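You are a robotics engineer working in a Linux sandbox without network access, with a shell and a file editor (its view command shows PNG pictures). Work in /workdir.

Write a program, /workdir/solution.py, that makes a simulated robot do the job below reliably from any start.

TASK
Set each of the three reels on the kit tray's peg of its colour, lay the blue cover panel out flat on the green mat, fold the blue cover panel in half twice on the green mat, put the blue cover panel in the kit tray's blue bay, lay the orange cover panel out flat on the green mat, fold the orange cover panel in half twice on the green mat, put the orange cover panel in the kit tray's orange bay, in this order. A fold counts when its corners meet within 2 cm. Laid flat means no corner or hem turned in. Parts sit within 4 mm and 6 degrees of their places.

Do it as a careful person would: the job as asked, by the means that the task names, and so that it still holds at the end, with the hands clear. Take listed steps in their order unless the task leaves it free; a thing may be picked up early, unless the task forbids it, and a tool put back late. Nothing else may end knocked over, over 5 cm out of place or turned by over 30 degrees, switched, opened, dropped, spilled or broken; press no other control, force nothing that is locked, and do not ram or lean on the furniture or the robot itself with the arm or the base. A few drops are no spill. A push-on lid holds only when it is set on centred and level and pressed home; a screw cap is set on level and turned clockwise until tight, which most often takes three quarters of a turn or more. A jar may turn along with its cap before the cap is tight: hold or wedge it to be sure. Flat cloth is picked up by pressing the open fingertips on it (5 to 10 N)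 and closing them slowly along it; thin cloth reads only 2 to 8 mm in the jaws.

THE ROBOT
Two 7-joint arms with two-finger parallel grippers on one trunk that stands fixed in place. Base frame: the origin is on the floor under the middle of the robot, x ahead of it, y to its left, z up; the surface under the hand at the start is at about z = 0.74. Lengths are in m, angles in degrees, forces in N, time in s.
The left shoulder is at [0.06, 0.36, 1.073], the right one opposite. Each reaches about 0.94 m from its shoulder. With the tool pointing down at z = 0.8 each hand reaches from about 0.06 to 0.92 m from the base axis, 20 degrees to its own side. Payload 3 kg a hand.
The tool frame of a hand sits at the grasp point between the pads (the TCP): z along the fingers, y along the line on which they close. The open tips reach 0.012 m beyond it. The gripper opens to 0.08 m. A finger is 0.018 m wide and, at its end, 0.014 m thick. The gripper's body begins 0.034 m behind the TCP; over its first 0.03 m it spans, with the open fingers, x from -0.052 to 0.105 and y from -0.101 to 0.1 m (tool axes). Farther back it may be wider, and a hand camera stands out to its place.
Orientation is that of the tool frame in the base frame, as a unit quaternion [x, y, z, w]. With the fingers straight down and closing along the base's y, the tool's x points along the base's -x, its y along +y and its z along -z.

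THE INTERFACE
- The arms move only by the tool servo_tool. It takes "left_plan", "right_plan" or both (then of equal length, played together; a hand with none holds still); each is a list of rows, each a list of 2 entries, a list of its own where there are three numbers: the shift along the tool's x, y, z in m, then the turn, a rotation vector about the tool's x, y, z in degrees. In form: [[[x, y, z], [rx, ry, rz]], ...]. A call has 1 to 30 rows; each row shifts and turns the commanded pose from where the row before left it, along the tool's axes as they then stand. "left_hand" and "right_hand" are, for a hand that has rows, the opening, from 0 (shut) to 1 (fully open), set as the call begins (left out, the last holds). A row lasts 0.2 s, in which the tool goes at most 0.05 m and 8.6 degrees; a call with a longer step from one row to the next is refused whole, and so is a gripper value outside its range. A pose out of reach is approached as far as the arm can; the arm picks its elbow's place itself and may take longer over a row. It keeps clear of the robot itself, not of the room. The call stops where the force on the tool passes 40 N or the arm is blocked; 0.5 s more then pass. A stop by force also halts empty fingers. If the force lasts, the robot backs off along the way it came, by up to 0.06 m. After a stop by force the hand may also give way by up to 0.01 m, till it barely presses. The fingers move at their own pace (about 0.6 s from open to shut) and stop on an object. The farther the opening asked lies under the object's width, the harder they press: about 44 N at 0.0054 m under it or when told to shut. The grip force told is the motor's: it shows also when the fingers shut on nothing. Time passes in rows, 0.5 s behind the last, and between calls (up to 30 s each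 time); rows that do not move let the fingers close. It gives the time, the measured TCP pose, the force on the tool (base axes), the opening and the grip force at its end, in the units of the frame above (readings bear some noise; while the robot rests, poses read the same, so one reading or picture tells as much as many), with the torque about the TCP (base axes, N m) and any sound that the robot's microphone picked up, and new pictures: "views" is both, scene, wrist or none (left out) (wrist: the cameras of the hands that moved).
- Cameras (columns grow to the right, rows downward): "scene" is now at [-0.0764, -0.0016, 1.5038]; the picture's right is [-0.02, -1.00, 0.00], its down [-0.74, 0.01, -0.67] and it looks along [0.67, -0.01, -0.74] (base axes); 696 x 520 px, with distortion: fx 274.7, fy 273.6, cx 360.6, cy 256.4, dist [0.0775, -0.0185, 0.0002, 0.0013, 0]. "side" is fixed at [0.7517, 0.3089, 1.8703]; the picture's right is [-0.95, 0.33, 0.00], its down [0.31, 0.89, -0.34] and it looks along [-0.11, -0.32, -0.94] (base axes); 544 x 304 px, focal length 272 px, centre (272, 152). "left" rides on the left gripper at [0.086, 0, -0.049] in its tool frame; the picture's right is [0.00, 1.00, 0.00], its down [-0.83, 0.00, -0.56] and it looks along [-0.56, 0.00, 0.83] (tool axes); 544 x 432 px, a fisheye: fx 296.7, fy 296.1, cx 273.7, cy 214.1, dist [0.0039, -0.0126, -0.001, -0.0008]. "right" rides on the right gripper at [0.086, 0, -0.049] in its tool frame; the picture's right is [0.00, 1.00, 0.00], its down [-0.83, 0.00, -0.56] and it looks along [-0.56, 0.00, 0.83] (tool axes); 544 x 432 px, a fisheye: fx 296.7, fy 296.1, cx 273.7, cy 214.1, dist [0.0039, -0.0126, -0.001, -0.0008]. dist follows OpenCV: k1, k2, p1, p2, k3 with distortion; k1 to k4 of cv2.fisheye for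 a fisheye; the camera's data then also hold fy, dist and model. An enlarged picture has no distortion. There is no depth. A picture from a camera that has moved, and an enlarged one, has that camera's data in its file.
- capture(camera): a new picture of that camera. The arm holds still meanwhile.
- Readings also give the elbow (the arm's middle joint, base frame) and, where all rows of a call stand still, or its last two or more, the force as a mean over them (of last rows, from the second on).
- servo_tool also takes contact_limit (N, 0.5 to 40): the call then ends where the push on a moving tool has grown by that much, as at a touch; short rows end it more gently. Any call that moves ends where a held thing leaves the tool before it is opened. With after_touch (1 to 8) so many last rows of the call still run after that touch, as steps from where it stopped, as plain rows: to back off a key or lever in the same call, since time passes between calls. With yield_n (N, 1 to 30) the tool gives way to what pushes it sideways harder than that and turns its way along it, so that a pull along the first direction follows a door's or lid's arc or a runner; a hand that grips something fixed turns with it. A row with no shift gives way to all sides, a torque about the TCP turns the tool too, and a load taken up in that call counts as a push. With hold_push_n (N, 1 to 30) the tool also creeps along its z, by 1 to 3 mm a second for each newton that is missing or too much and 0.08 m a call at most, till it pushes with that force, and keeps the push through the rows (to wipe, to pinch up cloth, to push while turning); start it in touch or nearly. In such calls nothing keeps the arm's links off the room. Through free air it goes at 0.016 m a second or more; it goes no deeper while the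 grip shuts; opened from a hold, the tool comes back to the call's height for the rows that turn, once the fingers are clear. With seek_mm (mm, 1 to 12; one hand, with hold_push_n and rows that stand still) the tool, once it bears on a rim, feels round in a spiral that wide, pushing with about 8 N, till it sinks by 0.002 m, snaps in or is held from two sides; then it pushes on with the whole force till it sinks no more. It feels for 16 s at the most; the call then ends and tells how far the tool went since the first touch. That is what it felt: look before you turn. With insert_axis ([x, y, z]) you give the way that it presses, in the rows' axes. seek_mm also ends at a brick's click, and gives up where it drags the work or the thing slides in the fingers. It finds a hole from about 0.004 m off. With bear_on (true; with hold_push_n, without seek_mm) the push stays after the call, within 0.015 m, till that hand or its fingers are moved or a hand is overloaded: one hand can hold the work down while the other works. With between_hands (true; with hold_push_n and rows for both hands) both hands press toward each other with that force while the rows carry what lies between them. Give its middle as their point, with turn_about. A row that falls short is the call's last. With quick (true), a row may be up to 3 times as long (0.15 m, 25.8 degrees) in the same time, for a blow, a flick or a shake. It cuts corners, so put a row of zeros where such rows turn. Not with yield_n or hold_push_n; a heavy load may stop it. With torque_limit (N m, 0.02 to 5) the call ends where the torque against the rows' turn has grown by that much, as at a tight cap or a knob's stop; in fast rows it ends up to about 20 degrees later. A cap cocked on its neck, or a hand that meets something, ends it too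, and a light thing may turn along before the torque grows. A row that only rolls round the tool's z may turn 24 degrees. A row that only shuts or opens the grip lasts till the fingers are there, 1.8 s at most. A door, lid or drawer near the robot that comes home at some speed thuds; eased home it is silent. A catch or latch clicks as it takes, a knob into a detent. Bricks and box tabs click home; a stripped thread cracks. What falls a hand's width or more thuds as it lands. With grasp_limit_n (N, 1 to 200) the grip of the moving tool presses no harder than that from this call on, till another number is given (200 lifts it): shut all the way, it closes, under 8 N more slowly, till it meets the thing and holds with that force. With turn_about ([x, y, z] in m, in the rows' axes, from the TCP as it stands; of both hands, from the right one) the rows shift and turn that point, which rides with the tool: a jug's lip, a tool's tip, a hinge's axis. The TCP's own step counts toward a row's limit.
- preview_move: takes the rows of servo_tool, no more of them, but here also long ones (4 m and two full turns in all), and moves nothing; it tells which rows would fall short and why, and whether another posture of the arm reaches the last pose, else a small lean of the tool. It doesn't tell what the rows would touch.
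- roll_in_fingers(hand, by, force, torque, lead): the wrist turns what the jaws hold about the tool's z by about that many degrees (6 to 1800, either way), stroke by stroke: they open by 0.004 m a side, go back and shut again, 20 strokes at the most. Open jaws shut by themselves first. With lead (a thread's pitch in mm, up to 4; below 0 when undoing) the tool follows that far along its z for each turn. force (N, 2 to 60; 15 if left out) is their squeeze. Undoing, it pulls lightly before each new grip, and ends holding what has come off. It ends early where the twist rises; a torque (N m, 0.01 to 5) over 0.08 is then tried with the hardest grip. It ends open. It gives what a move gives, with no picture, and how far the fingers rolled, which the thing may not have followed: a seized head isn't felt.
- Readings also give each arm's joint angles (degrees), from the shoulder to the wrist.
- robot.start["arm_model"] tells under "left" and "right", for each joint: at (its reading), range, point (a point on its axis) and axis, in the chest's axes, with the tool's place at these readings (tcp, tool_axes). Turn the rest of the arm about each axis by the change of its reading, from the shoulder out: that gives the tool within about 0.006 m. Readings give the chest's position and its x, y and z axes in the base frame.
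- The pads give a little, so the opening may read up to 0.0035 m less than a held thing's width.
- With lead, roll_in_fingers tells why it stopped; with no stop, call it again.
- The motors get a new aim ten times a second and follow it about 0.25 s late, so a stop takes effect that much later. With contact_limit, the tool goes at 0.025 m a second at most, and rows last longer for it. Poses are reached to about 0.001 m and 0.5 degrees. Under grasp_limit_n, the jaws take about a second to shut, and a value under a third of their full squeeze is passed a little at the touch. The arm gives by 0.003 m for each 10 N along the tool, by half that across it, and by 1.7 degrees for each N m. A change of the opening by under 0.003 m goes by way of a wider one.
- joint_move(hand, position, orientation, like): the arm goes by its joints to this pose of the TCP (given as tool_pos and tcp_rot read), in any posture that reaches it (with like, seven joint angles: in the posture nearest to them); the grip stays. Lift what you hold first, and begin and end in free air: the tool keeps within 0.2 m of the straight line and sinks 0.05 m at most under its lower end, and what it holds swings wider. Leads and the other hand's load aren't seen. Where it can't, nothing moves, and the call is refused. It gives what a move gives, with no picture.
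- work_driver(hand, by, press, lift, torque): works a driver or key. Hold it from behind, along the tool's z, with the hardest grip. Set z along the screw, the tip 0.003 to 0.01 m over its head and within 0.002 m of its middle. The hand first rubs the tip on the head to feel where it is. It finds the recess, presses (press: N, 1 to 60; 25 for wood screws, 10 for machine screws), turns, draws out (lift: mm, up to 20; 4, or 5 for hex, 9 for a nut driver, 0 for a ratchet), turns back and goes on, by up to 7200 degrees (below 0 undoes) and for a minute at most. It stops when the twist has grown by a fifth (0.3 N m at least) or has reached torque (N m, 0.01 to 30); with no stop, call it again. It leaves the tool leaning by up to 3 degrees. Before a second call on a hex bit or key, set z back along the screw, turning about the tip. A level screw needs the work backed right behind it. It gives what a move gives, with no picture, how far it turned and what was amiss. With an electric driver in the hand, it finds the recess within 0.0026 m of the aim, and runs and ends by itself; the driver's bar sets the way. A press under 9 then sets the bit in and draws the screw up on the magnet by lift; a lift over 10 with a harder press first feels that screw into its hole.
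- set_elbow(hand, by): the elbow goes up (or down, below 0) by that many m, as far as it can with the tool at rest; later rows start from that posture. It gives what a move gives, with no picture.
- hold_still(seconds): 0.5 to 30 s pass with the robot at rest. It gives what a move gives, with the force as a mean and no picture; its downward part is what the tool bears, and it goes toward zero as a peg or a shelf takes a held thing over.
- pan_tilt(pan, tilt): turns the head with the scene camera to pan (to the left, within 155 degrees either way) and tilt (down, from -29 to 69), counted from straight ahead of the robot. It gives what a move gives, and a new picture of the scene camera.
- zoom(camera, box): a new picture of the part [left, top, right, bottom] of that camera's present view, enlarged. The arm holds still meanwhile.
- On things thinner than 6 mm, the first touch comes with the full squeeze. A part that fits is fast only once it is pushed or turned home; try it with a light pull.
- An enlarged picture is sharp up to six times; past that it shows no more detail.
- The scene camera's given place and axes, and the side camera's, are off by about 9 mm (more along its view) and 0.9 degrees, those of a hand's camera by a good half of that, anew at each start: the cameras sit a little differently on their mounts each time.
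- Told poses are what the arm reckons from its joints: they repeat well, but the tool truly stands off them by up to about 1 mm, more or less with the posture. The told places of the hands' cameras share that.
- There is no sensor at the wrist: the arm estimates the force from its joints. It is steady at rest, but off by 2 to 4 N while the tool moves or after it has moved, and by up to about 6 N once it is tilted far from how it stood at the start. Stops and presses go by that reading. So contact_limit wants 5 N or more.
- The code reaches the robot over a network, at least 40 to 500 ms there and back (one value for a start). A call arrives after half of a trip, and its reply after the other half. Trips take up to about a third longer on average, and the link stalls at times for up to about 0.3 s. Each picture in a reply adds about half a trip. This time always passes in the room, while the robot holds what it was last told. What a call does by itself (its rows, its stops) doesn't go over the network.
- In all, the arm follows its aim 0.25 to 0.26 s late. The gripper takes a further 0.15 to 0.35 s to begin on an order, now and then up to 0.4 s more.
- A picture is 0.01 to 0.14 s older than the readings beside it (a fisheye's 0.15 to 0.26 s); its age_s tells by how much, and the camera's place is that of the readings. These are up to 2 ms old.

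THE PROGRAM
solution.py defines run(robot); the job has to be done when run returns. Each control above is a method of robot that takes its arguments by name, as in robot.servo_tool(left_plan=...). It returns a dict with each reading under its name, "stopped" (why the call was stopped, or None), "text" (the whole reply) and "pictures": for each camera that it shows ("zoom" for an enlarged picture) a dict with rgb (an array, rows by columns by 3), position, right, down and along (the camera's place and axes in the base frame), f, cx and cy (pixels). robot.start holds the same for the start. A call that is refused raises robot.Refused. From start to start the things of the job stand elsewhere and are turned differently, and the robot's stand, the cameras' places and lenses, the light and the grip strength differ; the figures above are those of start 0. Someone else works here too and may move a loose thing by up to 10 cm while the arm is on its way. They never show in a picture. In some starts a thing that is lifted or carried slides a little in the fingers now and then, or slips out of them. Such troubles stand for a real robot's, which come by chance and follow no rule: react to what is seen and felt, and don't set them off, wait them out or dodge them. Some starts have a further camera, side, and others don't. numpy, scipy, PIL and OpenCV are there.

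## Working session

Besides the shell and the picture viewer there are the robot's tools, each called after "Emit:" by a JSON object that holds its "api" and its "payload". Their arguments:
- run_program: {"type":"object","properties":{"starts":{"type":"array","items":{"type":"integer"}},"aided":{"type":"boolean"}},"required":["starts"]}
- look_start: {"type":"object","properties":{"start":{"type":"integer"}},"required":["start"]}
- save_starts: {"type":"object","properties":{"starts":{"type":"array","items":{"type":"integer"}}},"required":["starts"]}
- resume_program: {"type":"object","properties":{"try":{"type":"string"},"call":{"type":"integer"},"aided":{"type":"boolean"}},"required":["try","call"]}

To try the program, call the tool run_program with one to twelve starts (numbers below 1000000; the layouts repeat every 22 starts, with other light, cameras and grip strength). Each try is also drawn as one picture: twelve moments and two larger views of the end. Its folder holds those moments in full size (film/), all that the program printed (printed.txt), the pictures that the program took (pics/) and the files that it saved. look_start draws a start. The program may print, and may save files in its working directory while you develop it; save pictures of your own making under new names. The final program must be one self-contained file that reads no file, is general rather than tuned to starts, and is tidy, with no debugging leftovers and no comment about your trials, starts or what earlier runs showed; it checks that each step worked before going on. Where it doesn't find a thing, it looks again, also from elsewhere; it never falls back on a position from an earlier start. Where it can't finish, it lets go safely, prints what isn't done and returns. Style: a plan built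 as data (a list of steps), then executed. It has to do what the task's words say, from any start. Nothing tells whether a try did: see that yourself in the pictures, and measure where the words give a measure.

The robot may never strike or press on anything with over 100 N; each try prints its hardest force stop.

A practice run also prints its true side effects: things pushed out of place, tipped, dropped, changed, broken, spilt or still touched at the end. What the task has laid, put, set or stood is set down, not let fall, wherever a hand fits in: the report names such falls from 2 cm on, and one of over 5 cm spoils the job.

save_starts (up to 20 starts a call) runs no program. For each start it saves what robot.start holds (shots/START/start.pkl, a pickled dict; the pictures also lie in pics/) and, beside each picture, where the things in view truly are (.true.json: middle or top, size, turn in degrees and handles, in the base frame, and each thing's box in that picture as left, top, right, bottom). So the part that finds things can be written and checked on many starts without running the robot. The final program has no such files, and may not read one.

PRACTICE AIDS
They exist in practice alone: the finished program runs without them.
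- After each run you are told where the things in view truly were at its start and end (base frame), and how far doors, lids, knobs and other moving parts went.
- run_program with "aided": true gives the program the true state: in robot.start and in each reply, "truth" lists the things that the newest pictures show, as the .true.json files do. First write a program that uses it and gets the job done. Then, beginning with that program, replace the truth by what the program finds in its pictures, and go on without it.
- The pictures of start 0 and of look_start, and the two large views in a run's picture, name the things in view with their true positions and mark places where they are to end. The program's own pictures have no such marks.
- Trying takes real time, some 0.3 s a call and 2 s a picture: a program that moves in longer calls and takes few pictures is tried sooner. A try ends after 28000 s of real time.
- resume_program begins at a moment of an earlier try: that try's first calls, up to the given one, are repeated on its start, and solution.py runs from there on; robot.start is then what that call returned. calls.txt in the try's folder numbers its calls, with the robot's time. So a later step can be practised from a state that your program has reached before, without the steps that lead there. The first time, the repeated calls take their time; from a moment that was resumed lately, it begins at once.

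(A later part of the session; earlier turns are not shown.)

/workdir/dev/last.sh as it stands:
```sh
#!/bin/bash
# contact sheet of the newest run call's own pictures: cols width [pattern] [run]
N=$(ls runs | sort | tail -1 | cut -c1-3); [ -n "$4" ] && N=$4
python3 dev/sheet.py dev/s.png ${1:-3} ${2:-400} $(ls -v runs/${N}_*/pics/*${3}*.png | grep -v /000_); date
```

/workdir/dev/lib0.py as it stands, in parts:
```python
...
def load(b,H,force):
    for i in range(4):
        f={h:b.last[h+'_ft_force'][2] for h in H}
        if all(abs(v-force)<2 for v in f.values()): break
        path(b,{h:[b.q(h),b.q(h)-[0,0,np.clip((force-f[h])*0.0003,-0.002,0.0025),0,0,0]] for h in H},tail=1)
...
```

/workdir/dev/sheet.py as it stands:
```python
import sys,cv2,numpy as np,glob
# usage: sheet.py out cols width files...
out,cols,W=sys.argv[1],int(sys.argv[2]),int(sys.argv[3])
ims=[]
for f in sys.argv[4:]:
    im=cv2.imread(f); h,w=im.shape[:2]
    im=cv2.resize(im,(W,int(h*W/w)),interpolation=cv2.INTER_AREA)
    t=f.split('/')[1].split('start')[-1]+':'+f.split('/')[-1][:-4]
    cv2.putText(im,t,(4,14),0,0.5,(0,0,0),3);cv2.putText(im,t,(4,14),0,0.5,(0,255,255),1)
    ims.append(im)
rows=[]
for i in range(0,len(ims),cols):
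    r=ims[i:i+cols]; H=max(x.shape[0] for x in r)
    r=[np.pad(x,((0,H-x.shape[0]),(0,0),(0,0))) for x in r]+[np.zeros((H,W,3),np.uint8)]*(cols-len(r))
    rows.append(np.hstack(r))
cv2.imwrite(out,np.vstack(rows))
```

```bash
cd /workdir; cat runs/030_start40/printed.txt; head -c 2500 runs/030_start40/calls.txt; ls runs/030_start40 runs/030_start40/film; python3 - <<'E'
import pickle
s=pickle.load(open('shots/18/start.pkl','rb'))
print(s.keys()); print(s['arm_model']); print(s['text'][:1500])
E
```

```text
r0.34 y0 p0 r0 pos w55 e0/1.35: 21 3! 1 z3.5
r0.34 y0 p0 r0 pos w20 e0/1.35: 2! 1 1 z3.6
r0.34 y0 p0 r0 pos w80 e0/1.35: 7 20 7 z3.4
r0.34 y0 p0 r0.5 pos w55 e0/1.35: 2 41 1! z3.7
r0.34 y0 p0 r-0.5 pos w55 e0/1.35: 8 16 9 z3.4
r0.34 y0 p0 r1 pos w55 e0/1.35: 2 3 35 z3.6
r0.34 y0 p-8 r0 pos w55 e0/1.34: 0 11 3! z4.5
r0.34 y0 p15 r0 pos w55 e0/1.35: 1! 2 2 z5.3
r0.34 y0 p25 r0 pos w55 e0/1.34: 10 14 8 z5.9
r0.34 y0 p0 r0 pos w55 e-0.1/1.25: 6 8 7 z3.2
r0.34 y0 p0 r0 pos w55 e-0.1/1.17: 6 7 6 z3.3
r0.34 y0 p0 r0 pos w55 e-0.1/1.10: 6 6 6 z3.3
r0.34 y0 p0 r0 pos w55 e0.3/1.34: 6 5 17 z3.5
r0.34 y0 p0 r0 pos w55 e0/1.34: 16 3 15 z3.3
1 2.0 s servo_tool
2 3.2 s servo_tool
3 4.2 s servo_tool
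4 5.8 s servo_tool
5 7.5 s servo_tool
6 8.7 s servo_tool
7 9.4 s servo_tool
8 10.7 s servo_tool
9 11.7 s servo_tool
10 13.8 s servo_tool
11 15.0 s servo_tool
12 16.2 s servo_tool
13 17.0 s servo_tool
14 18.5 s servo_tool
15 19.5 s servo_tool
16 21.4 s servo_tool
17 22.8 s servo_tool
18 23.9 s servo_tool
19 24.7 s servo_tool
20 26.0 s servo_tool
21 27.0 s servo_tool
22 28.8 s servo_tool
23 30.0 s servo_tool
24 30.8 s servo_tool
25 31.5 s servo_tool
26 32.3 s servo_tool
27 33.3 s servo_tool
28 35.1 s servo_tool
29 36.3 s servo_tool
30 37.5 s servo_tool
31 38.4 s servo_tool
32 39.2 s servo_tool
33 40.2 s servo_tool
34 41.9 s servo_tool
35 43.1 s servo_tool
36 44.3 s servo_tool
37 45.1 s servo_tool
38 46.1 s servo_tool
39 47.1 s servo_tool
40 49.0 s servo_tool
41 50.2 s servo_tool
42 51.2 s servo_tool
43 52.0 s servo_tool
44 53.2 s servo_tool
45 54.2 s servo_tool
46 56.4 s servo_tool
47 57.5 s servo_tool
48 58.7 s servo_tool
49 59.5 s servo_tool
50 60.5 s servo_tool
51 61.5 s servo_tool
52 63.1 s servo_tool
53 64.4 s servo_tool
54 65.6 s servo_tool
55 66.6 s servo_tool
56 68.0 s servo_tool
57 70.7 s set_elbow
58 71.7 s servo_tool
59 73.2 s servo_tool
60 74.4 s servo_tool
61 75.6 s servo_tool
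62 76.4 s servo_tool
63 77.2 s servo_tool
64 78.5 s set_elbow
65 79.5 s servo_tool
66 81.1 s servo_tool
67 82.2 s servo_tool
68 83.4 s servo_tool
69 84.2 s servo_tool
70 85.0 s servo_tool
71 86.2 s set_elbow
72 87.2 s servo_tool
73 88.8 s servo_tool
74 90.0 s servo_tool
75 91.2 s servo_tool
76 91.9 s servo_tool
77 92.7 s servo_tool
78 95.2 s set_elbow
79 96.2 s servo_tool
80 98.0 s servo_tool
81 99.2 s servo_tool
82 100.4 s servo_tool
83 101.2 s servo_tool
84 101.9 s servo_tool
85 102.9 s servo_tool
86 104.5 s servo_tool
87 105.7 s servo_tool
88 106.9 s servo_tool
89 107.7 s servo_tool
runs/030_start40:
calls.txt
film
film.png
pics
printed.txt
solution.py

runs/030_start40/film:
00_0s.png
01_12s.png
02_23s.png
03_29s.png
04_40s.png
05_51s.png
06_62s.png
07_72s.png
08_82s.png
09_89s.png
10_100s.png
11_108s.png
dict_keys(['stopped', 'text', 'time_s', 'left_tool_pos', 'left_tcp_rot', 'left_ft_force', 'left_moment', 'left_gripper_width', 'left_grasp_force', 'left_joint angles', 'left_elbow', 'right_tool_pos', 'right_tcp_rot', 'right_ft_force', 'right_moment', 'right_gripper_width', 'right_grasp_force', 'right_joint angles', 'right_elbow', 'chest position', 'chest axes', 'head pan, tilt', 'pictures', 'arm_model'])
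{'left': {'at': [11.17, 13.67, 4.69, 99.3, -1.16, 67.1, 16.25], 'range': [[-164.0, 164.0], [-99.0, 99.0], [-164.0, 164.0], [6.0, 174.0], [-164.0, 164.0], [-33.0, 179.0], [-209.0, 119.0]], 'point': [[0.06, 0.36, 0.0], [0.06, 0.36, 0.0], [0.1333, 0.3455, 0.307], [0.2104, 0.3234, 0.2876], [0.5813, 0.2175, 0.214], [0.5813, 0.2175, 0.214], [0.6658, 0.1929, 0.107]], 'axis': [[0.0, 0.0, -1.0], [0.1937, 0.9811, 0.0], [-0.2319, 0.0458, -0.9717], [0.271, 0.9624, -0.0193], [-0.8845, 0.2569, 0.3896], [0.2786, 0.9604, -0.0007], [0.0006, 0.0006, 1.0]], 'slides': [False, False, False, False, False, False, False], 'tcp': [0.6657, 0.1929, 0.007], 'tool_axes': [[-1.0, -0.0013, 0.0006], [-0.0013, 1.0, -0.0006], [-0.0006, -0.0006, -1.0]]}, 'right': {'at': [4.5, 0.6, 1.06, 120.96, -0.02, 58.43, 5.57], 'range': [[-164.0, 164.0], [-99.0, 99.0], [-164.0, 164.0], [6.0, 174.0], [-164.0, 164.0], [-33.0, 179.0], [-209.0, 119.0]], 'point': [[0.06, -0.36, 0.0], [0.06, -0.36, 0.0], [0.0633, -0.3597, 0.316], [0.1454, -0.3517, 0.3151], [0.514, -0.3158, 0.1844], [0.514, -0.3158, 0.1844], [0.6016, -0.3073, 0.0775]], 'axis': [[0.0, 0.0, 1.0], [-0.0785, 0.9969, 0.0], [0.0104, 0.0008, 0.9999], [-0.0969, 0.9953, 0.0002], [0.8481, 0.0826, -0.5234], [-0.097, 0.9953, 0.0], [0.0002, 0.0, -1.0]], 'slides': [False, False, False, False, False, False, False], 'tcp': [0.6017, -0.3073, -0.0225], 'tool_axes': [[-1.0, 0.0, -0.0002], [0.0, 1.0, 0.0], [0.0002, 0.0, -1.0]]}}
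time_s: 0.0
left_tool_pos: [0.6659, 0.1928, 1.0799]
left_tcp_rot: [-0.001, 1.0, 0.0, 0.0]
left_ft_force: [0.0, 0.0, 0.0]
left_moment: [0.0, 0.0, 0.0]
left_gripper_width: 0.0799
left_grasp_force: 0.0
left_joint angles: [11.2, 13.7, 4.7, 99.3, -1.2, 67.1, 16.3]
left_elbow: [0.2101, 0.3229, 1.3611]
right_tool_pos: [0.6016, -0.3074, 1.0505]
right_tcp_rot: [0.0, 1.0, 0.0, 0.0]
right_ft_force: [0.0, 0.0, 0.0]
right_moment: [0.0, 0.0, 0.0]
right_gripper_width: 0.0799
right_grasp_force: 0.1
right_joint angles: [4.5, 0.6, 1.1, 121.0, 0.0, 58.4, 5.6]
right_elbow: [0.1451, -0.3518, 1.3881]
chest position: [-0.0001, 0.0, 1.0731]
chest axes: [[1.0, -0.0002, 0.0], [0.0002, 1.0, 0.0], [0.0, 0.0, 1.0]]
head pan, tilt: [-10.6, 57.1]
```

View /workdir/runs/030_start40/film.png

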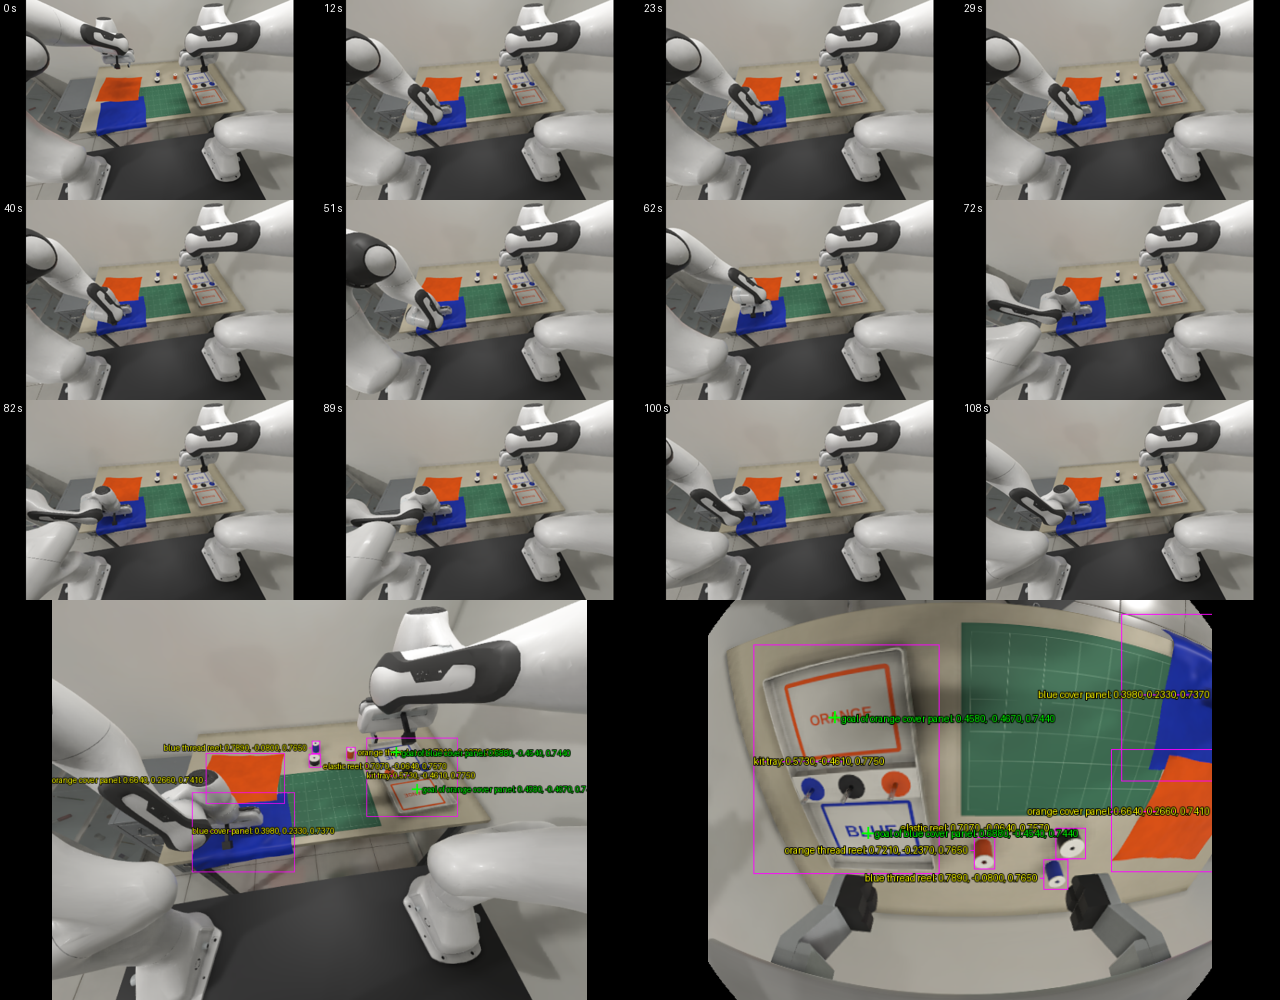

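```bash
cd /workdir
cat > dev/lib1.py <<'E'
import math, time, pickle
import numpy as np, cv2
from scipy.spatial.transform import Rotation as Rot
DOWN = Rot.from_quat([0, 1, 0, 0])
BOTH=['left','right']; SIDE=dict(left=1,right=-1)
def rot(q):
    return Rot.from_euler('z', q[3], degrees=True) * DOWN * Rot.from_euler('y', q[4], degrees=True) * Rot.from_euler('x', q[5], degrees=True)
def P(xy, z, yaw=0, pitch=0, roll=0): return np.array([xy[0], xy[1], z, yaw, pitch, roll], float)
def up(q,dz): return q+[0,0,dz,0,0,0]
def unit(v): return np.asarray(v,float)/np.linalg.norm(v)
def ang(v): return np.degrees(np.arctan2(v[1],v[0]))
def lean(p): p=np.radians(abs(p)); return 0.009*np.sin(p)-0.012*(1-np.cos(p))
class Bot:
    def __init__(s, robot):
        s.r = robot; s.last = dict(robot.start); s.n = 0; s.t0=time.time()
    def upd(s, rep):
        s.last.update(rep); s.n += 1; return rep
    def q(s, h):
        R = Rot.from_quat(s.last[h + '_tcp_rot'])
        M = R.as_matrix(); y = M[:,1]
        yaw = np.degrees(np.arctan2(-y[0], y[1]))
        e = (DOWN.inv() * Rot.from_euler('z', -yaw, degrees=True) * R).as_euler('YXZ', degrees=True)
        if h == 'left' and yaw > 120: yaw -= 360
        if h == 'right' and yaw < -120: yaw += 360
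        return np.array([*s.last[h + '_tool_pos'], yaw, e[0], e[1]])
    def show(s, tag='', hands=('left','right')):
        L = s.last
        print(f"[{s.n}] {tag} t={L['time_s']} {(L.get('stopped') or '')[:90]}", *[f"| {h[0]} {np.round(s.q(h)[:3],4).tolist()} F={L[h+'_ft_force']} w={L[h+'_gripper_width']}" for h in hands], flush=True)
    def truth(s, key='panel',tag=''):
        for t in s.last.get('truth', []):
            if key in t['name'] and 'own_corners' in t:
                C = np.array(t['own_corners']); D = np.linalg.norm(C[:,None]-C[None],axis=2)
                print(f'{tag}[{s.n}]', t['name'][:1], ' '.join(f'{c[0]*1000:.0f},{c[1]*1000:.0f},{c[2]*1000-740:.0f}' for c in C), 'top', round(t['top_z']*1000-740), 'open', t['lies_open'], 'd', *[int(1000*D[i,j]) for i,j in ((0,1),(1,2),(2,3),(3,0),(0,2),(1,3))],flush=True)
    def move(s, left=None, right=None, step=0.045, turn=8.0, tail=0, **kw):
        ways = {h: [s.q(h)] + [np.array(x, float) for x in w] for h, w in (('left', left), ('right', right)) if w is not None}
        rows = {h: [] for h in ways}
        cur = {h: (w[0][:3], Rot.from_quat(s.last[h + '_tcp_rot'])) for h, w in ways.items()}
        for k in range(1, len(next(iter(ways.values())))):
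            n = 1
            for w in ways.values():
                d = w[k] - w[k-1]
                n = max(n, math.ceil(np.linalg.norm(d[:3]) / step - 1e-6), math.ceil(np.linalg.norm(d[3:]) / turn - 1e-6))
            for h, w in ways.items():
                for i in range(1, n + 1):
                    q = w[k-1] + (w[k] - w[k-1]) * i / n; p, R = cur[h]; R2 = rot(q)
                    rows[h].append([R.inv().apply(q[:3] - p).tolist(), np.degrees((R.inv() * R2).as_rotvec()).tolist()]); cur[h] = (q[:3], R2)
        for h in rows: rows[h] += [[[0,0,0],[0,0,0]]] * tail
        N = len(next(iter(rows.values())))
        for i in range(0, N, 30):
            rep = s.upd(s.r.servo_tool(**{h + '_plan': r[i:i+30] for h, r in rows.items()}, **kw))
            if rep['stopped']: print('STOP', s.n, rep['stopped'][:80]); break
        for h, w in ways.items():
            if np.linalg.norm(s.q(h)[:2] - w[-1][:2]) > 0.008 and not rep['stopped']:
                print('SHORT', h, np.round(s.q(h),3), np.round(w[-1],3), [l for l in rep['text'].split('\n') if not l.startswith(('left_','right_','chest','head','time'))]); raise SystemExit
        return rep
    def rel(s, hands, d, **kw):
        d = np.r_[d, np.zeros(6-len(d))]
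        return s.move(**{h: [s.q(h) + d] for h in hands}, **kw)
    def still(s, hands, n=1, **kw):
        return s.upd(s.r.servo_tool(**{h + '_plan': [[[0,0,0],[0,0,0]]] * n for h in hands}, **kw))
    def cap(s, cam):
        return s.upd(s.r.capture(camera=cam))['pictures'][cam]
    def zoom(s, cam, box):
        return s.upd(s.r.zoom(camera=cam, box=box))['pictures']['zoom']
    def w(s,h): return s.last[h+'_gripper_width']
    def fz(s,h): return s.last[h+'_ft_force'][2]
def T(b, name):
    for t in b.last['truth']:
        if t['name'] == name: return t
def corners(b,name='blue cover panel'): return np.array(T(b,name)['own_corners'])[:,:2]
def box_of(pic, xy, half=0.25):
    pts=np.array([[xy[0]+a*half,xy[1]+c*half,0.742] for a in (-1,1) for c in (-1,1)])-pic['position']
    u=pic['cx']+pic['f']*(pts@pic['right'])/(pts@pic['along']); v=pic['cy']+pic['f']*(pts@pic['down'])/(pts@pic['along'])
    return [int(u.min()),int(v.min()),int(u.max()),int(v.max())]
def snap(b, tag, box=None, key='panel'):
    p = b.cap('scene') if box is None else b.zoom('scene', box)
    b.truth(key,f"{tag} t{b.last['time_s']:.0f}"); return p
VAR = {0.6659: 0, 0.6409: 1, 0.5927: 2, 0.5776: 3, 0.5211: 4, 0.5643: 5, 0.5245: 6, 0.6151: 7}
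def variant(robot): return VAR.get(robot.start['left_tool_pos'][0],0)
def path(b,ways,tail=0,**kw):
    rows={}
    for h,w in ways.items():
        rows[h]=[]
        for a,c in zip(w[:-1],w[1:]):
            R=rot(a); rows[h].append([R.inv().apply(c[:3]-a[:3]).tolist(), np.degrees((R.inv()*rot(c)).as_rotvec()).tolist()])
        rows[h]+=[[[0,0,0],[0,0,0]]]*tail
    return b.upd(b.r.servo_tool(**{h+'_plan':r for h,r in rows.items()},**kw))
def hands(H,w): return {h+'_hand':min(1.0,max(0.0,w/0.08)) for h in H}
def elbows(b,H,to=1.25):
    for h in H:
        q=b.q(h); r=np.hypot(q[0]-0.06,q[1]-0.36*SIDE[h]); e=b.last[h+'_elbow'][2]
        if r<0.57 and e>to+0.03: b.upd(b.r.set_elbow(hand=h,by=round(to-e,3)))
def sink(b,dz,n=5,tail=2):
    return path(b,{h:[up(b.q(h),-d*i/n) for i in range(n+1)] for h,d in dz.items()},tail=tail)
def seat(b,poses,w,pre=0.0023):
    H=list(poses)
    b.move(**{h:[up(q,0.05),up(q,0.02)] for h,q in poses.items()},**hands(H,w))
    elbows(b,H)
    b.move(**{h:[up(q,0.007),up(q,0.002)] for h,q in poses.items()})
    sink(b,{h:b.q(h)[2]-q[2]+pre for h,q in poses.items()})
    for i in range(2):
        if all(5.5<=b.fz(h)<=11 for h in H): break
        sink(b,{h:np.clip((8-b.fz(h))*0.0003,-0.001,0.002) for h in H},n=2)
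def fmt(b,H): return '/'.join(f"{b.w(h)*1000:.1f}:{b.fz(h):.0f}:{b.q(h)[2]*1000-750:.1f}" for h in H)+('!' if b.last['stopped'] else '')
def pinch(b,poses,w=0.055,limit=12,mid=None):
    H=list(poses); seat(b,poses,w); log=[fmt(b,H)]
    if mid:
        b.still(H,1,grasp_limit_n=limit,**hands(H,w/2)); log.append(fmt(b,H)); mid()
    b.still(H,1,grasp_limit_n=limit,**hands(H,0)); log.append(fmt(b,H))
    b.still(H,2,grasp_limit_n=200,**hands(H,0)); log.append(fmt(b,H))
    print('PINCH',*log,'elb',*[np.round(b.last[h+'_elbow'][1:],2).tolist() for h in H],f'[{b.n}]',flush=True)
def drag(b,h,p,yaw,d,dyaw=0,z=0.7533,force=6,speed=0.1):
    b.move(**{h:[P(p,0.83,yaw)],h+'_hand':1.0})
    seat(b,{h:P(p,z,yaw)},0.08,0.001)
    b.rel([h],[d[0],d[1],0,dyaw], step=speed*0.2, hold_push_n=force)
    b.rel([h],[0,0,0.06])
def park(b, mat):
    b.move(left=[np.r_[b.q('left')[:2],0.88,b.q('left')[3:]],P([mat[0]+0.05,mat[1]+0.33],1.0,-90)], right=[np.r_[b.q('right')[:2],0.88,b.q('right')[3:]],P([mat[0]+0.05,mat[1]-0.3],1.0,90)])
def fold1(b,mat,sg,PT=8,shift=0.0,name='blue cover panel'):
    """sg: side (+1 left) on which the open edge ends; left near, right far"""
    C=corners(b,name); C=C[np.argsort(C[:,0])]; N=C[:2].mean(0); F=C[2:].mean(0); e=unit(F-N); a=ang(e); n=np.array([-e[1],e[0]])
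    R=F-0.018*e+sg*shift*n; L=N+0.018*e+sg*shift*n; d=np.linalg.norm(L-R)/2; z=0.7553+lean(PT)
    b.move(left=[P(L+[-0.03,0.1],0.87,a,-PT)],right=[P(R+[0.03,-0.1],0.87,a+180,-PT)])
    pinch(b,dict(left=P(L,z,a,-PT),right=P(R,z,a+180,-PT)))
    way=[(0,0.80),(0,0.915),(-0.10,0.92),(-0.06,0.885),(0.06,0.77),(0.075,0.76)]
    b.move(left=[P(mat+[-d,-sg*y],z,0,-PT) for y,z in way],right=[P(mat+[d,-sg*y],z,180,-PT) for y,z in way],step=0.025)
    b.still(BOTH,1,left_hand=0.3,right_hand=0.3)
    b.rel(BOTH,[0,-sg*0.04,0.005],step=0.015)
    b.rel(BOTH,[0,0,0.04])
    park(b,mat)
def fold2(b,mat,sg,PS=15,line=0.003,bulge=0.0065,name='blue cover panel',w=0.055):
    C=np.array(T(b,name)['own_corners']); C=C[np.argsort(C[:,0])]
    A=C[:2,:2].mean(0); B=C[2:,:2].mean(0); M=(A+B)/2; u=unit(B-A); n=np.array([-u[1],u[0]])*sg; a=ang(u)
    K=corners(b,name); bot=K[[1,2]]
    out=((bot-M)@n).mean(); print('bottom sticks out',round(2*out,4))
    off=0.009*np.cos(np.radians(PS))-0.012*np.sin(np.radians(PS))
    S=M+n*(out+bulge-line-off); Q=M-n*0.150; hs,hq=('left','right') if sg>0 else ('right','left')
    yaw=dict(left=-90,right=90); pit={hs:-PS,hq:-8}; pos={hs:S,hq:Q}
    b.move(**{h:[P(pos[h]+[0,0.04*SIDE[h]],0.87,a+yaw[h],pit[h])] for h in BOTH})
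    pinch(b,{hs:P(S,0.7553+lean(PS),a+yaw[hs],-PS),hq:P(Q,0.756+lean(8),a+yaw[hq],-8)},w=w,mid=lambda:b.zoom(hs,[150,240,394,432]))
    c=(S+Q)/2; d=np.linalg.norm(S-Q)/2
    way=[(0,0.80),(0,0.885),(-0.08,0.89),(-0.05,0.86),(0.05,0.772),(0.065,0.762)]
    mv=lambda way: b.move(**{h:[P(c+[-x,d*SIDE[h]],z,yaw[h],pit[h]) for x,z in way] for h in BOTH},step=0.025)
    mv(way[:2]); b.cap(hs); b.truth(name,'lifted')
    mv(way[2:])
    b.still(BOTH,1,left_hand=0.3,right_hand=0.3)
    b.rel(BOTH,[-0.04,0,0.005],step=0.015)
    b.rel(BOTH,[0,0,0.04])
    park(b,mat)
def prefix(b,mat):
    O=np.array(T(b,'orange cover panel')['centre'][:2]); C=corners(b)
    b.move(right=[P([0.45,-0.2],0.95,90)])
    drag(b,'left',O+[0.04,0.10],-45,[0.09,0.06])
    a=ang(C[2]-C[1])
    drag(b,'left',(C[2]+C[3])/2-[0.03,0],a,[0.085,0],-a,speed=0.06)
    b.move(left=[P([0.5,0.35],0.95,-90)])
    b.cap('left'); C=corners(b); a=ang(C[2]-C[1]); p=(C[1]+C[2])/2+[0,0.02]
    drag(b,'right',p,90+a,mat+[0,-0.15]-p,-a,z=0.7553,force=7,speed=0.06)
    park(b,mat)
E
cat > dev/e8.py <<'E'
def run(robot):
    V=variant(robot); print('variant',V)
    b = Bot(robot); mat=np.array(T(b,'green mat')['top'][:2]); BOX=box_of(robot.start['pictures']['scene'],mat,0.2)
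    prefix(b,mat)
    snap(b,'laid',BOX,'blue cover')
    fold1(b,mat,1,shift=[0,0,-0.0015,-0.0015,-0.0015,0][V])
    snap(b,'fold1',BOX,'blue cover')
    fold2(b,mat,1,PS=[15,10,15,10,10,15][V],line=[0.003,0.003,0.003,0.003,0.005,0.005][V])
    snap(b,'fold2',BOX,'blue cover')
E
cat dev/lib1.py dev/e8.py > solution.py
```

```text
(no output)
```

Emit:
{"api": "run_program", "payload": {"starts": [18,40,62,84,106,128], "aided": true}}

```text
start 18: the program ran to its end; ended at 105 s after 57 calls; force stops 0; side effects: none; picture: runs/031_start18/film.png
truly, at the start (base frame, m): kit tray middle [0.573, -0.461, 0.775], turned 93.0 degrees; orange thread reel middle [0.721, -0.237, 0.765], turned -95.0 degrees; blue thread reel middle [0.789, -0.08, 0.765], turned 156.0 degrees; elastic reel middle [0.707, -0.064, 0.757], turned -94.0 degrees; blue cover panel middle [0.401, 0.231, 0.738], its own corners [[0.272, 0.398, 0.693], [0.281, 0.058, 0.713], [0.547, 0.068, 0.742], [0.524, 0.409, 0.741]], 98% lying open; green mat top [0.49, -0.085, 0.742], turned -90.0 degrees; kit tray's blue bay top [0.688, -0.454, 0.744], turned 93.0 degrees; orange cover panel middle [0.664, 0.266, 0.741], its own corners [[0.789, 0.074, 0.74], [0.827, 0.413, 0.74], [0.548, 0.452, 0.741], [0.51, 0.113, 0.743]], 100% lying open; kit tray's orange bay top [0.458, -0.467, 0.744], turned 93.0 degrees
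truly, at the end (base frame, m): kit tray middle [0.573, -0.461, 0.775], turned 93.0 degrees; orange thread reel middle [0.721, -0.237, 0.765], turned -95.0 degrees; blue thread reel middle [0.789, -0.08, 0.765], turned 156.0 degrees; elastic reel middle [0.707, -0.064, 0.757], turned -94.0 degrees; blue cover panel middle [0.475, -0.112, 0.753], its own corners [[0.538, -0.017, 0.746], [0.467, -0.097, 0.742], [0.572, -0.069, 0.742], [0.525, -0.02, 0.754]], 29% lying open; green mat top [0.49, -0.085, 0.742], turned -90.0 degrees; kit tray's blue bay top [0.688, -0.454, 0.744], turned 93.0 degrees; orange cover panel middle [0.753, 0.325, 0.74], its own corners [[0.877, 0.132, 0.74], [0.917, 0.471, 0.74], [0.638, 0.511, 0.741], [0.598, 0.173, 0.74]], 100% lying open; kit tray's orange bay top [0.458, -0.467, 0.744], turned 93.0 degrees
truly, parts that move: top grey cabinet drawer slides from 0 (shut) to 315 (open) mm: 0 at the start, 0 to 0 on the way, 0 at the end; second grey cabinet drawer slides from 0 (shut) to 315 (open) mm: 0 at the start, 0 to 0 on the way, 0 at the end
variant 0
laid t46[27] b 333,87,2 349,-254,2 631,-248,2 613,93,4 top 4 open 1.0 d 341 282 341 280 448 436
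PINCH 55.1:6:6.8/55.1:7:6.5 1.9:7:6.9/1.9:8:6.5 1.6:7:6.9/1.9:8:6.5 elb [0.07, 1.17] [-0.3, 1.24] [33]
fold1 t74[39] b 354,1,2 369,-5,2 650,-27,2 635,-23,4 top 15 open 0.52 d 16 281 15 282 297 266
bottom sticks out -0.0038
PINCH 54.8:7:7.4/55.1:9:6.8 27.3:7:7.6/27.0:6:6.9 10.5:8:7.5/11.9:6:6.9 6.5:7:7.5/8.9:7:6.9 elb [0.16, 1.28] [-0.5, 1.23] [49]
lifted[51] b 497,-14,3 416,-73,2 564,-50,4 508,-17,17 top 145 open 0.2 d 100 149 66 18 76 108
fold2 t105[57] b 538,-17,6 467,-97,2 572,-69,2 525,-20,14 top 40 open 0.29 d 107 108 68 15 62 97

start 40: the program ran to its end; ended at 101 s after 57 calls; force stops 1, the hardest at 40 N; side effects: none; picture: runs/031_start40/film.png
truly, at the start (base frame, m): kit tray middle [0.573, -0.461, 0.775], turned 93.0 degrees; orange thread reel middle [0.721, -0.237, 0.765], turned -95.0 degrees; blue thread reel middle [0.789, -0.08, 0.765], turned 156.0 degrees; elastic reel middle [0.707, -0.064, 0.757], turned -94.0 degrees; blue cover panel middle [0.401, 0.231, 0.738], its own corners [[0.272, 0.398, 0.693], [0.281, 0.058, 0.713], [0.547, 0.068, 0.742], [0.524, 0.409, 0.741]], 98% lying open; green mat top [0.49, -0.085, 0.742], turned -90.0 degrees; kit tray's blue bay top [0.688, -0.454, 0.744], turned 93.0 degrees; orange cover panel middle [0.664, 0.266, 0.741], its own corners [[0.789, 0.074, 0.74], [0.827, 0.413, 0.74], [0.548, 0.452, 0.741], [0.51, 0.113, 0.743]], 100% lying open; kit tray's orange bay top [0.458, -0.467, 0.744], turned 93.0 degrees
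truly, at the end (base frame, m): kit tray middle [0.573, -0.461, 0.775], turned 93.0 degrees; orange thread reel middle [0.721, -0.237, 0.765], turned -95.0 degrees; blue thread reel middle [0.789, -0.08, 0.765], turned 156.0 degrees; elastic reel middle [0.707, -0.064, 0.757], turned -94.0 degrees; blue cover panel middle [0.489, -0.114, 0.752], its own corners [[0.552, -0.01, 0.742], [0.47, -0.135, 0.742], [0.57, -0.075, 0.742], [0.535, -0.01, 0.744]], 29% lying open; green mat top [0.49, -0.085, 0.742], turned -90.0 degrees; kit tray's blue bay top [0.688, -0.454, 0.744], turned 93.0 degrees; orange cover panel middle [0.753, 0.324, 0.74], its own corners [[0.877, 0.131, 0.74], [0.916, 0.471, 0.74], [0.636, 0.509, 0.741], [0.6, 0.17, 0.742]], 100% lying open; kit tray's orange bay top [0.458, -0.467, 0.744], turned 93.0 degrees
truly, parts that move: top grey cabinet drawer slides from 0 (shut) to 315 (open) mm: 0 at the start, 0 to 0 on the way, 0 at the end; second grey cabinet drawer slides from 0 (shut) to 315 (open) mm: 0 at the start, 0 to 0 on the way, 0 at the end
variant 1
laid t47[27] b 335,87,2 350,-254,2 632,-248,2 615,93,3 top 4 open 1.0 d 341 282 341 280 447 436
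PINCH 55.0:7:6.1/55.0:6:6.3 1.9:18:6.0/1.9:8:6.6 1.8:1:7.0/1.8:2:6.7! elb [0.26, 1.26] [-0.28, 1.25] [34]
fold1 t75[40] b 349,-3,2 365,-7,2 647,-19,2 632,-14,4 top 17 open 0.52 d 16 282 15 283 298 267
bottom sticks out -0.0039
PINCH 54.8:8:6.9/54.8:7:6.6 26.6:6:6.7/27.1:8:6.7 10.6:7:6.8/2.5:8:6.8 8.4:7:6.8/2.5:8:6.8 elb [0.4, 1.18] [-0.49, 1.24] [49]
lifted[51] b 471,-9,7 420,-102,5 561,-63,2 511,-13,18 top 146 open 0.19 d 106 146 72 41 105 127
fold2 t101[57] b 552,-10,2 470,-135,2 570,-75,2 535,-10,4 top 49 open 0.29 d 149 116 73 17 67 140

start 62: the program ran to its end; ended at 108 s after 59 calls; force stops 1, the hardest at 40 N; side effects: none; picture: runs/031_start62/film.png
truly, at the start (base frame, m): kit tray middle [0.573, -0.461, 0.775], turned 93.0 degrees; orange thread reel middle [0.721, -0.237, 0.765], turned -95.0 degrees; blue thread reel middle [0.789, -0.08, 0.765], turned 156.0 degrees; elastic reel middle [0.707, -0.064, 0.757], turned -94.0 degrees; blue cover panel middle [0.401, 0.231, 0.738], its own corners [[0.272, 0.398, 0.693], [0.281, 0.058, 0.713], [0.547, 0.068, 0.742], [0.524, 0.409, 0.741]], 98% lying open; green mat top [0.49, -0.085, 0.742], turned -90.0 degrees; kit tray's blue bay top [0.688, -0.454, 0.744], turned 93.0 degrees; orange cover panel middle [0.664, 0.266, 0.741], its own corners [[0.789, 0.074, 0.74], [0.827, 0.413, 0.74], [0.548, 0.452, 0.741], [0.51, 0.113, 0.743]], 100% lying open; kit tray's orange bay top [0.458, -0.467, 0.744], turned 93.0 degrees
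truly, at the end (base frame, m): kit tray middle [0.573, -0.461, 0.775], turned 93.0 degrees; orange thread reel middle [0.721, -0.237, 0.765], turned -95.0 degrees; blue thread reel middle [0.789, -0.08, 0.765], turned 156.0 degrees; elastic reel middle [0.707, -0.064, 0.757], turned -94.0 degrees; blue cover panel middle [0.469, -0.104, 0.754], its own corners [[0.53, -0.018, 0.742], [0.479, -0.091, 0.742], [0.559, -0.072, 0.742], [0.519, 0.0, 0.742]], 29% lying open; green mat top [0.49, -0.085, 0.742], turned -90.0 degrees; kit tray's blue bay top [0.688, -0.454, 0.744], turned 93.0 degrees; orange cover panel middle [0.748, 0.331, 0.74], its own corners [[0.861, 0.131, 0.74], [0.918, 0.468, 0.74], [0.642, 0.523, 0.741], [0.585, 0.187, 0.74]], 100% lying open; kit tray's orange bay top [0.458, -0.467, 0.744], turned 93.0 degrees
truly, parts that move: top grey cabinet drawer slides from 0 (shut) to 315 (open) mm: 0 at the start, 0 to 0 on the way, 0 at the end; second grey cabinet drawer slides from 0 (shut) to 315 (open) mm: 0 at the start, 0 to 0 on the way, 0 at the end
variant 2
laid t47[26] b 333,88,2 350,-253,2 632,-247,2 614,94,4 top 5 open 1.0 d 341 282 341 281 449 436
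PINCH 55.1:10:6.5/55.1:7:6.2 1.9:7:6.6/1.9:6:6.2 1.9:6:6.8/1.9:5:6.2 elb [0.07, 1.17] [-0.3, 1.24] [33]
fold1 t74[39] b 337,0,3 364,-4,4 645,-22,2 611,-16,2 top 17 open 0.54 d 27 281 34 274 308 247
bottom sticks out -0.0031
PINCH 54.7:7:7.4/54.7:1:6.7 27.0:6:7.5/27.4:6:6.7 1.9:6:7.4/8.7:8:6.8 1.9:6:7.4/2.3:0:7.2 elb [0.33, 1.24] [-0.5, 1.24] [51]
lifted[53] b 450,-20,8 417,-77,4 563,-61,2 510,6,38 top 142 open 0.21 d 65 146 92 71 120 129
fold2 t108[59] b 530,-18,2 479,-91,2 559,-72,2 519,0,2 top 52 open 0.29 d 89 82 82 21 61 99

start 84: the program ran to its end; ended at 109 s after 58 calls; force stops 0; side effects: none; picture: runs/031_start84/film.png
truly, at the start (base frame, m): kit tray middle [0.573, -0.461, 0.775], turned 93.0 degrees; orange thread reel middle [0.721, -0.237, 0.765], turned -95.0 degrees; blue thread reel middle [0.789, -0.08, 0.765], turned 156.0 degrees; elastic reel middle [0.707, -0.064, 0.757], turned -94.0 degrees; blue cover panel middle [0.401, 0.231, 0.738], its own corners [[0.272, 0.398, 0.693], [0.281, 0.058, 0.713], [0.547, 0.068, 0.742], [0.524, 0.409, 0.741]], 98% lying open; green mat top [0.49, -0.085, 0.742], turned -90.0 degrees; kit tray's blue bay top [0.688, -0.454, 0.744], turned 93.0 degrees; orange cover panel middle [0.664, 0.266, 0.741], its own corners [[0.789, 0.074, 0.74], [0.827, 0.413, 0.74], [0.548, 0.452, 0.741], [0.51, 0.113, 0.743]], 100% lying open; kit tray's orange bay top [0.458, -0.467, 0.744], turned 93.0 degrees
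truly, at the end (base frame, m): kit tray middle [0.573, -0.461, 0.775], turned 93.0 degrees; orange thread reel middle [0.721, -0.237, 0.765], turned -95.0 degrees; blue thread reel middle [0.789, -0.08, 0.765], turned 156.0 degrees; elastic reel middle [0.707, -0.064, 0.757], turned -94.0 degrees; blue cover panel middle [0.495, -0.13, 0.753], its own corners [[0.549, -0.017, 0.742], [0.449, -0.168, 0.743], [0.588, -0.108, 0.742], [0.53, 0.003, 0.743]], 32% lying open; green mat top [0.49, -0.085, 0.742], turned -90.0 degrees; kit tray's blue bay top [0.688, -0.454, 0.744], turned 93.0 degrees; orange cover panel middle [0.754, 0.325, 0.74], its own corners [[0.878, 0.132, 0.74], [0.916, 0.472, 0.74], [0.637, 0.511, 0.741], [0.601, 0.171, 0.742]], 100% lying open; kit tray's orange bay top [0.458, -0.467, 0.744], turned 93.0 degrees
truly, parts that move: top grey cabinet drawer slides from 0 (shut) to 315 (open) mm: 0 at the start, 0 to 0 on the way, 0 at the end; second grey cabinet drawer slides from 0 (shut) to 315 (open) mm: 0 at the start, 0 to 0 on the way, 0 at the end
variant 3
laid t50[28] b 336,87,2 350,-254,2 632,-251,2 617,91,3 top 4 open 1.0 d 341 282 342 281 449 436
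PINCH 54.9:7:6.5/54.9:8:6.9 1.8:7:6.4/2.1:7:7.0 1.8:7:6.4/2.1:7:7.0 elb [0.07, 1.16] [-0.29, 1.25] [35]
fold1 t77[41] b 367,1,3 375,-6,2 653,-49,2 646,-41,5 top 30 open 0.51 d 10 281 11 282 290 273
bottom sticks out -0.0063
PINCH 54.9:7:7.4/54.9:6:6.9 33.6:6:7.3/27.6:6:6.8 10.2:7:7.3/5.1:6:6.7 8.4:7:7.3/4.2:6:6.7 elb [0.19, 1.27] [-0.5, 1.24] [50]
lifted[52] b 490,-23,5 429,-94,4 584,-100,2 513,-13,18 top 143 open 0.21 d 93 155 113 28 121 117
fold2 t109[58] b 549,-17,2 449,-168,3 588,-108,2 530,3,3 top 53 open 0.32 d 181 151 125 27 99 189

start 106: the program ran to its end; ended at 131 s after 58 calls; force stops 0; side effects: none; picture: runs/031_start106/film.png
truly, at the start (base frame, m): kit tray middle [0.573, -0.461, 0.775], turned 93.0 degrees; orange thread reel middle [0.721, -0.237, 0.765], turned -95.0 degrees; blue thread reel middle [0.789, -0.08, 0.765], turned 156.0 degrees; elastic reel middle [0.707, -0.064, 0.757], turned -94.0 degrees; blue cover panel middle [0.401, 0.231, 0.738], its own corners [[0.272, 0.398, 0.693], [0.281, 0.058, 0.713], [0.547, 0.068, 0.742], [0.524, 0.409, 0.741]], 98% lying open; green mat top [0.49, -0.085, 0.742], turned -90.0 degrees; kit tray's blue bay top [0.688, -0.454, 0.744], turned 93.0 degrees; orange cover panel middle [0.664, 0.266, 0.741], its own corners [[0.789, 0.074, 0.74], [0.827, 0.413, 0.74], [0.548, 0.452, 0.741], [0.51, 0.113, 0.743]], 100% lying open; kit tray's orange bay top [0.458, -0.467, 0.744], turned 93.0 degrees
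truly, at the end (base frame, m): kit tray middle [0.573, -0.461, 0.775], turned 93.0 degrees; orange thread reel middle [0.721, -0.237, 0.765], turned -95.0 degrees; blue thread reel middle [0.789, -0.08, 0.765], turned 156.0 degrees; elastic reel middle [0.707, -0.064, 0.757], turned -94.0 degrees; blue cover panel middle [0.508, -0.136, 0.755], its own corners [[0.572, -0.025, 0.742], [0.477, -0.131, 0.742], [0.617, -0.128, 0.742], [0.547, -0.035, 0.746]], 32% lying open; green mat top [0.49, -0.085, 0.742], turned -90.0 degrees; kit tray's blue bay top [0.688, -0.454, 0.744], turned 93.0 degrees; orange cover panel middle [0.754, 0.325, 0.74], its own corners [[0.878, 0.133, 0.74], [0.916, 0.472, 0.74], [0.637, 0.511, 0.741], [0.601, 0.172, 0.74]], 100% lying open; kit tray's orange bay top [0.458, -0.467, 0.744], turned 93.0 degrees
truly, parts that move: top grey cabinet drawer slides from 0 (shut) to 315 (open) mm: 0 at the start, 0 to 0 on the way, 0 at the end; second grey cabinet drawer slides from 0 (shut) to 315 (open) mm: 0 at the start, 0 to 0 on the way, 0 at the end
variant 4
laid t58[28] b 338,90,2 350,-251,2 631,-250,2 619,91,4 top 4 open 1.0 d 341 281 341 281 448 435
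PINCH 54.9:10:6.6/55.1:6:6.5 2.0:7:6.8/2.0:4:6.8 1.7:7:6.8/1.8:5:6.8 elb [0.07, 1.16] [-0.29, 1.24] [34]
fold1 t91[40] b 387,-5,2 401,-12,3 676,-74,2 663,-64,5 top 23 open 0.53 d 15 281 16 282 297 267
bottom sticks out -0.0054
PINCH 54.9:8:6.9/54.9:8:6.6 27.0:6:6.9/27.4:7:6.8 2.0:6:7.0/2.0:6:6.8 1.8:6:6.9/2.0:6:6.8 elb [0.17, 1.26] [-0.5, 1.24] [50]
lifted[52] b 493,-23,6 446,-85,5 616,-124,2 535,-31,24 top 141 open 0.23 d 77 174 125 46 159 105
fold2 t130[58] b 572,-25,2 477,-131,2 617,-128,2 547,-35,6 top 53 open 0.32 d 142 140 116 27 112 118

start 128: the program ran to its end; ended at 101 s after 55 calls; force stops 0; side effects: none; picture: runs/031_start128/film.png
truly, at the start (base frame, m): kit tray middle [0.573, -0.461, 0.775], turned 93.0 degrees; orange thread reel middle [0.721, -0.237, 0.765], turned -95.0 degrees; blue thread reel middle [0.789, -0.08, 0.765], turned 156.0 degrees; elastic reel middle [0.707, -0.064, 0.757], turned -94.0 degrees; blue cover panel middle [0.401, 0.231, 0.738], its own corners [[0.272, 0.398, 0.693], [0.281, 0.058, 0.713], [0.547, 0.068, 0.742], [0.524, 0.409, 0.741]], 98% lying open; green mat top [0.49, -0.085, 0.742], turned -90.0 degrees; kit tray's blue bay top [0.688, -0.454, 0.744], turned 93.0 degrees; orange cover panel middle [0.664, 0.266, 0.741], its own corners [[0.789, 0.074, 0.74], [0.827, 0.413, 0.74], [0.548, 0.452, 0.741], [0.51, 0.113, 0.743]], 100% lying open; kit tray's orange bay top [0.458, -0.467, 0.744], turned 93.0 degrees
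truly, at the end (base frame, m): kit tray middle [0.573, -0.461, 0.775], turned 93.0 degrees; orange thread reel middle [0.721, -0.237, 0.765], turned -95.0 degrees; blue thread reel middle [0.789, -0.08, 0.765], turned 156.0 degrees; elastic reel middle [0.707, -0.064, 0.757], turned -94.0 degrees; blue cover panel middle [0.48, -0.116, 0.754], its own corners [[0.538, -0.011, 0.745], [0.47, -0.145, 0.744], [0.573, -0.07, 0.752], [0.521, -0.014, 0.753]], 30% lying open; green mat top [0.49, -0.085, 0.742], turned -90.0 degrees; kit tray's blue bay top [0.688, -0.454, 0.744], turned 93.0 degrees; orange cover panel middle [0.754, 0.325, 0.74], its own corners [[0.877, 0.132, 0.74], [0.917, 0.471, 0.74], [0.638, 0.511, 0.741], [0.6, 0.173, 0.741]], 100% lying open; kit tray's orange bay top [0.458, -0.467, 0.744], turned 93.0 degrees
truly, parts that move: top grey cabinet drawer slides from 0 (shut) to 315 (open) mm: 0 at the start, 0 to 0 on the way, 0 at the end; second grey cabinet drawer slides from 0 (shut) to 315 (open) mm: 0 at the start, 0 to 0 on the way, 0 at the end
variant 5
laid t46[26] b 305,77,0 353,-261,2 630,-232,2 585,107,4 top 5 open 1.0 d 341 278 341 281 448 435
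PINCH 55.1:8:6.5/55.1:6:6.6 1.8:9:6.7/2.1:5:6.4 1.8:8:6.7/1.8:5:6.4 elb [0.07, 1.16] [-0.28, 1.25] [32]
fold1 t73[38] b 350,1,3 367,-6,3 648,-26,2 632,-19,5 top 13 open 0.53 d 18 281 17 282 299 265
bottom sticks out -0.0058
PINCH 54.9:7:7.4/54.9:8:6.6 27.8:7:7.4/26.0:5:6.9 9.6:6:7.4/9.9:6:7.3 2.1:6:7.4/7.3:6:7.2 elb [0.2, 1.28] [-0.49, 1.24] [47]
lifted[49] b 455,-9,15 410,-103,5 570,-65,2 509,-16,20 top 142 open 0.22 d 104 164 80 54 128 132
fold2 t100[55] b 538,-11,5 470,-145,4 573,-70,12 521,-14,13 top 40 open 0.3 d 150 127 76 19 68 140
```

```bash
cd /workdir; bash dev/last.sh 5 300 "" 031; ls runs/031_start18/pics
```

```text
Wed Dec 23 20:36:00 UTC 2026
000_left.json
000_left.png
000_right.json
000_right.png
000_scene.json
000_scene.png
000_side.json
000_side.png
023_left.json
023_left.png
034_zoom.json
034_zoom.png
050_zoom.json
050_zoom.png
060_zoom.json
060_zoom.png
065_left.json
065_left.png
073_zoom.json
073_zoom.png
```

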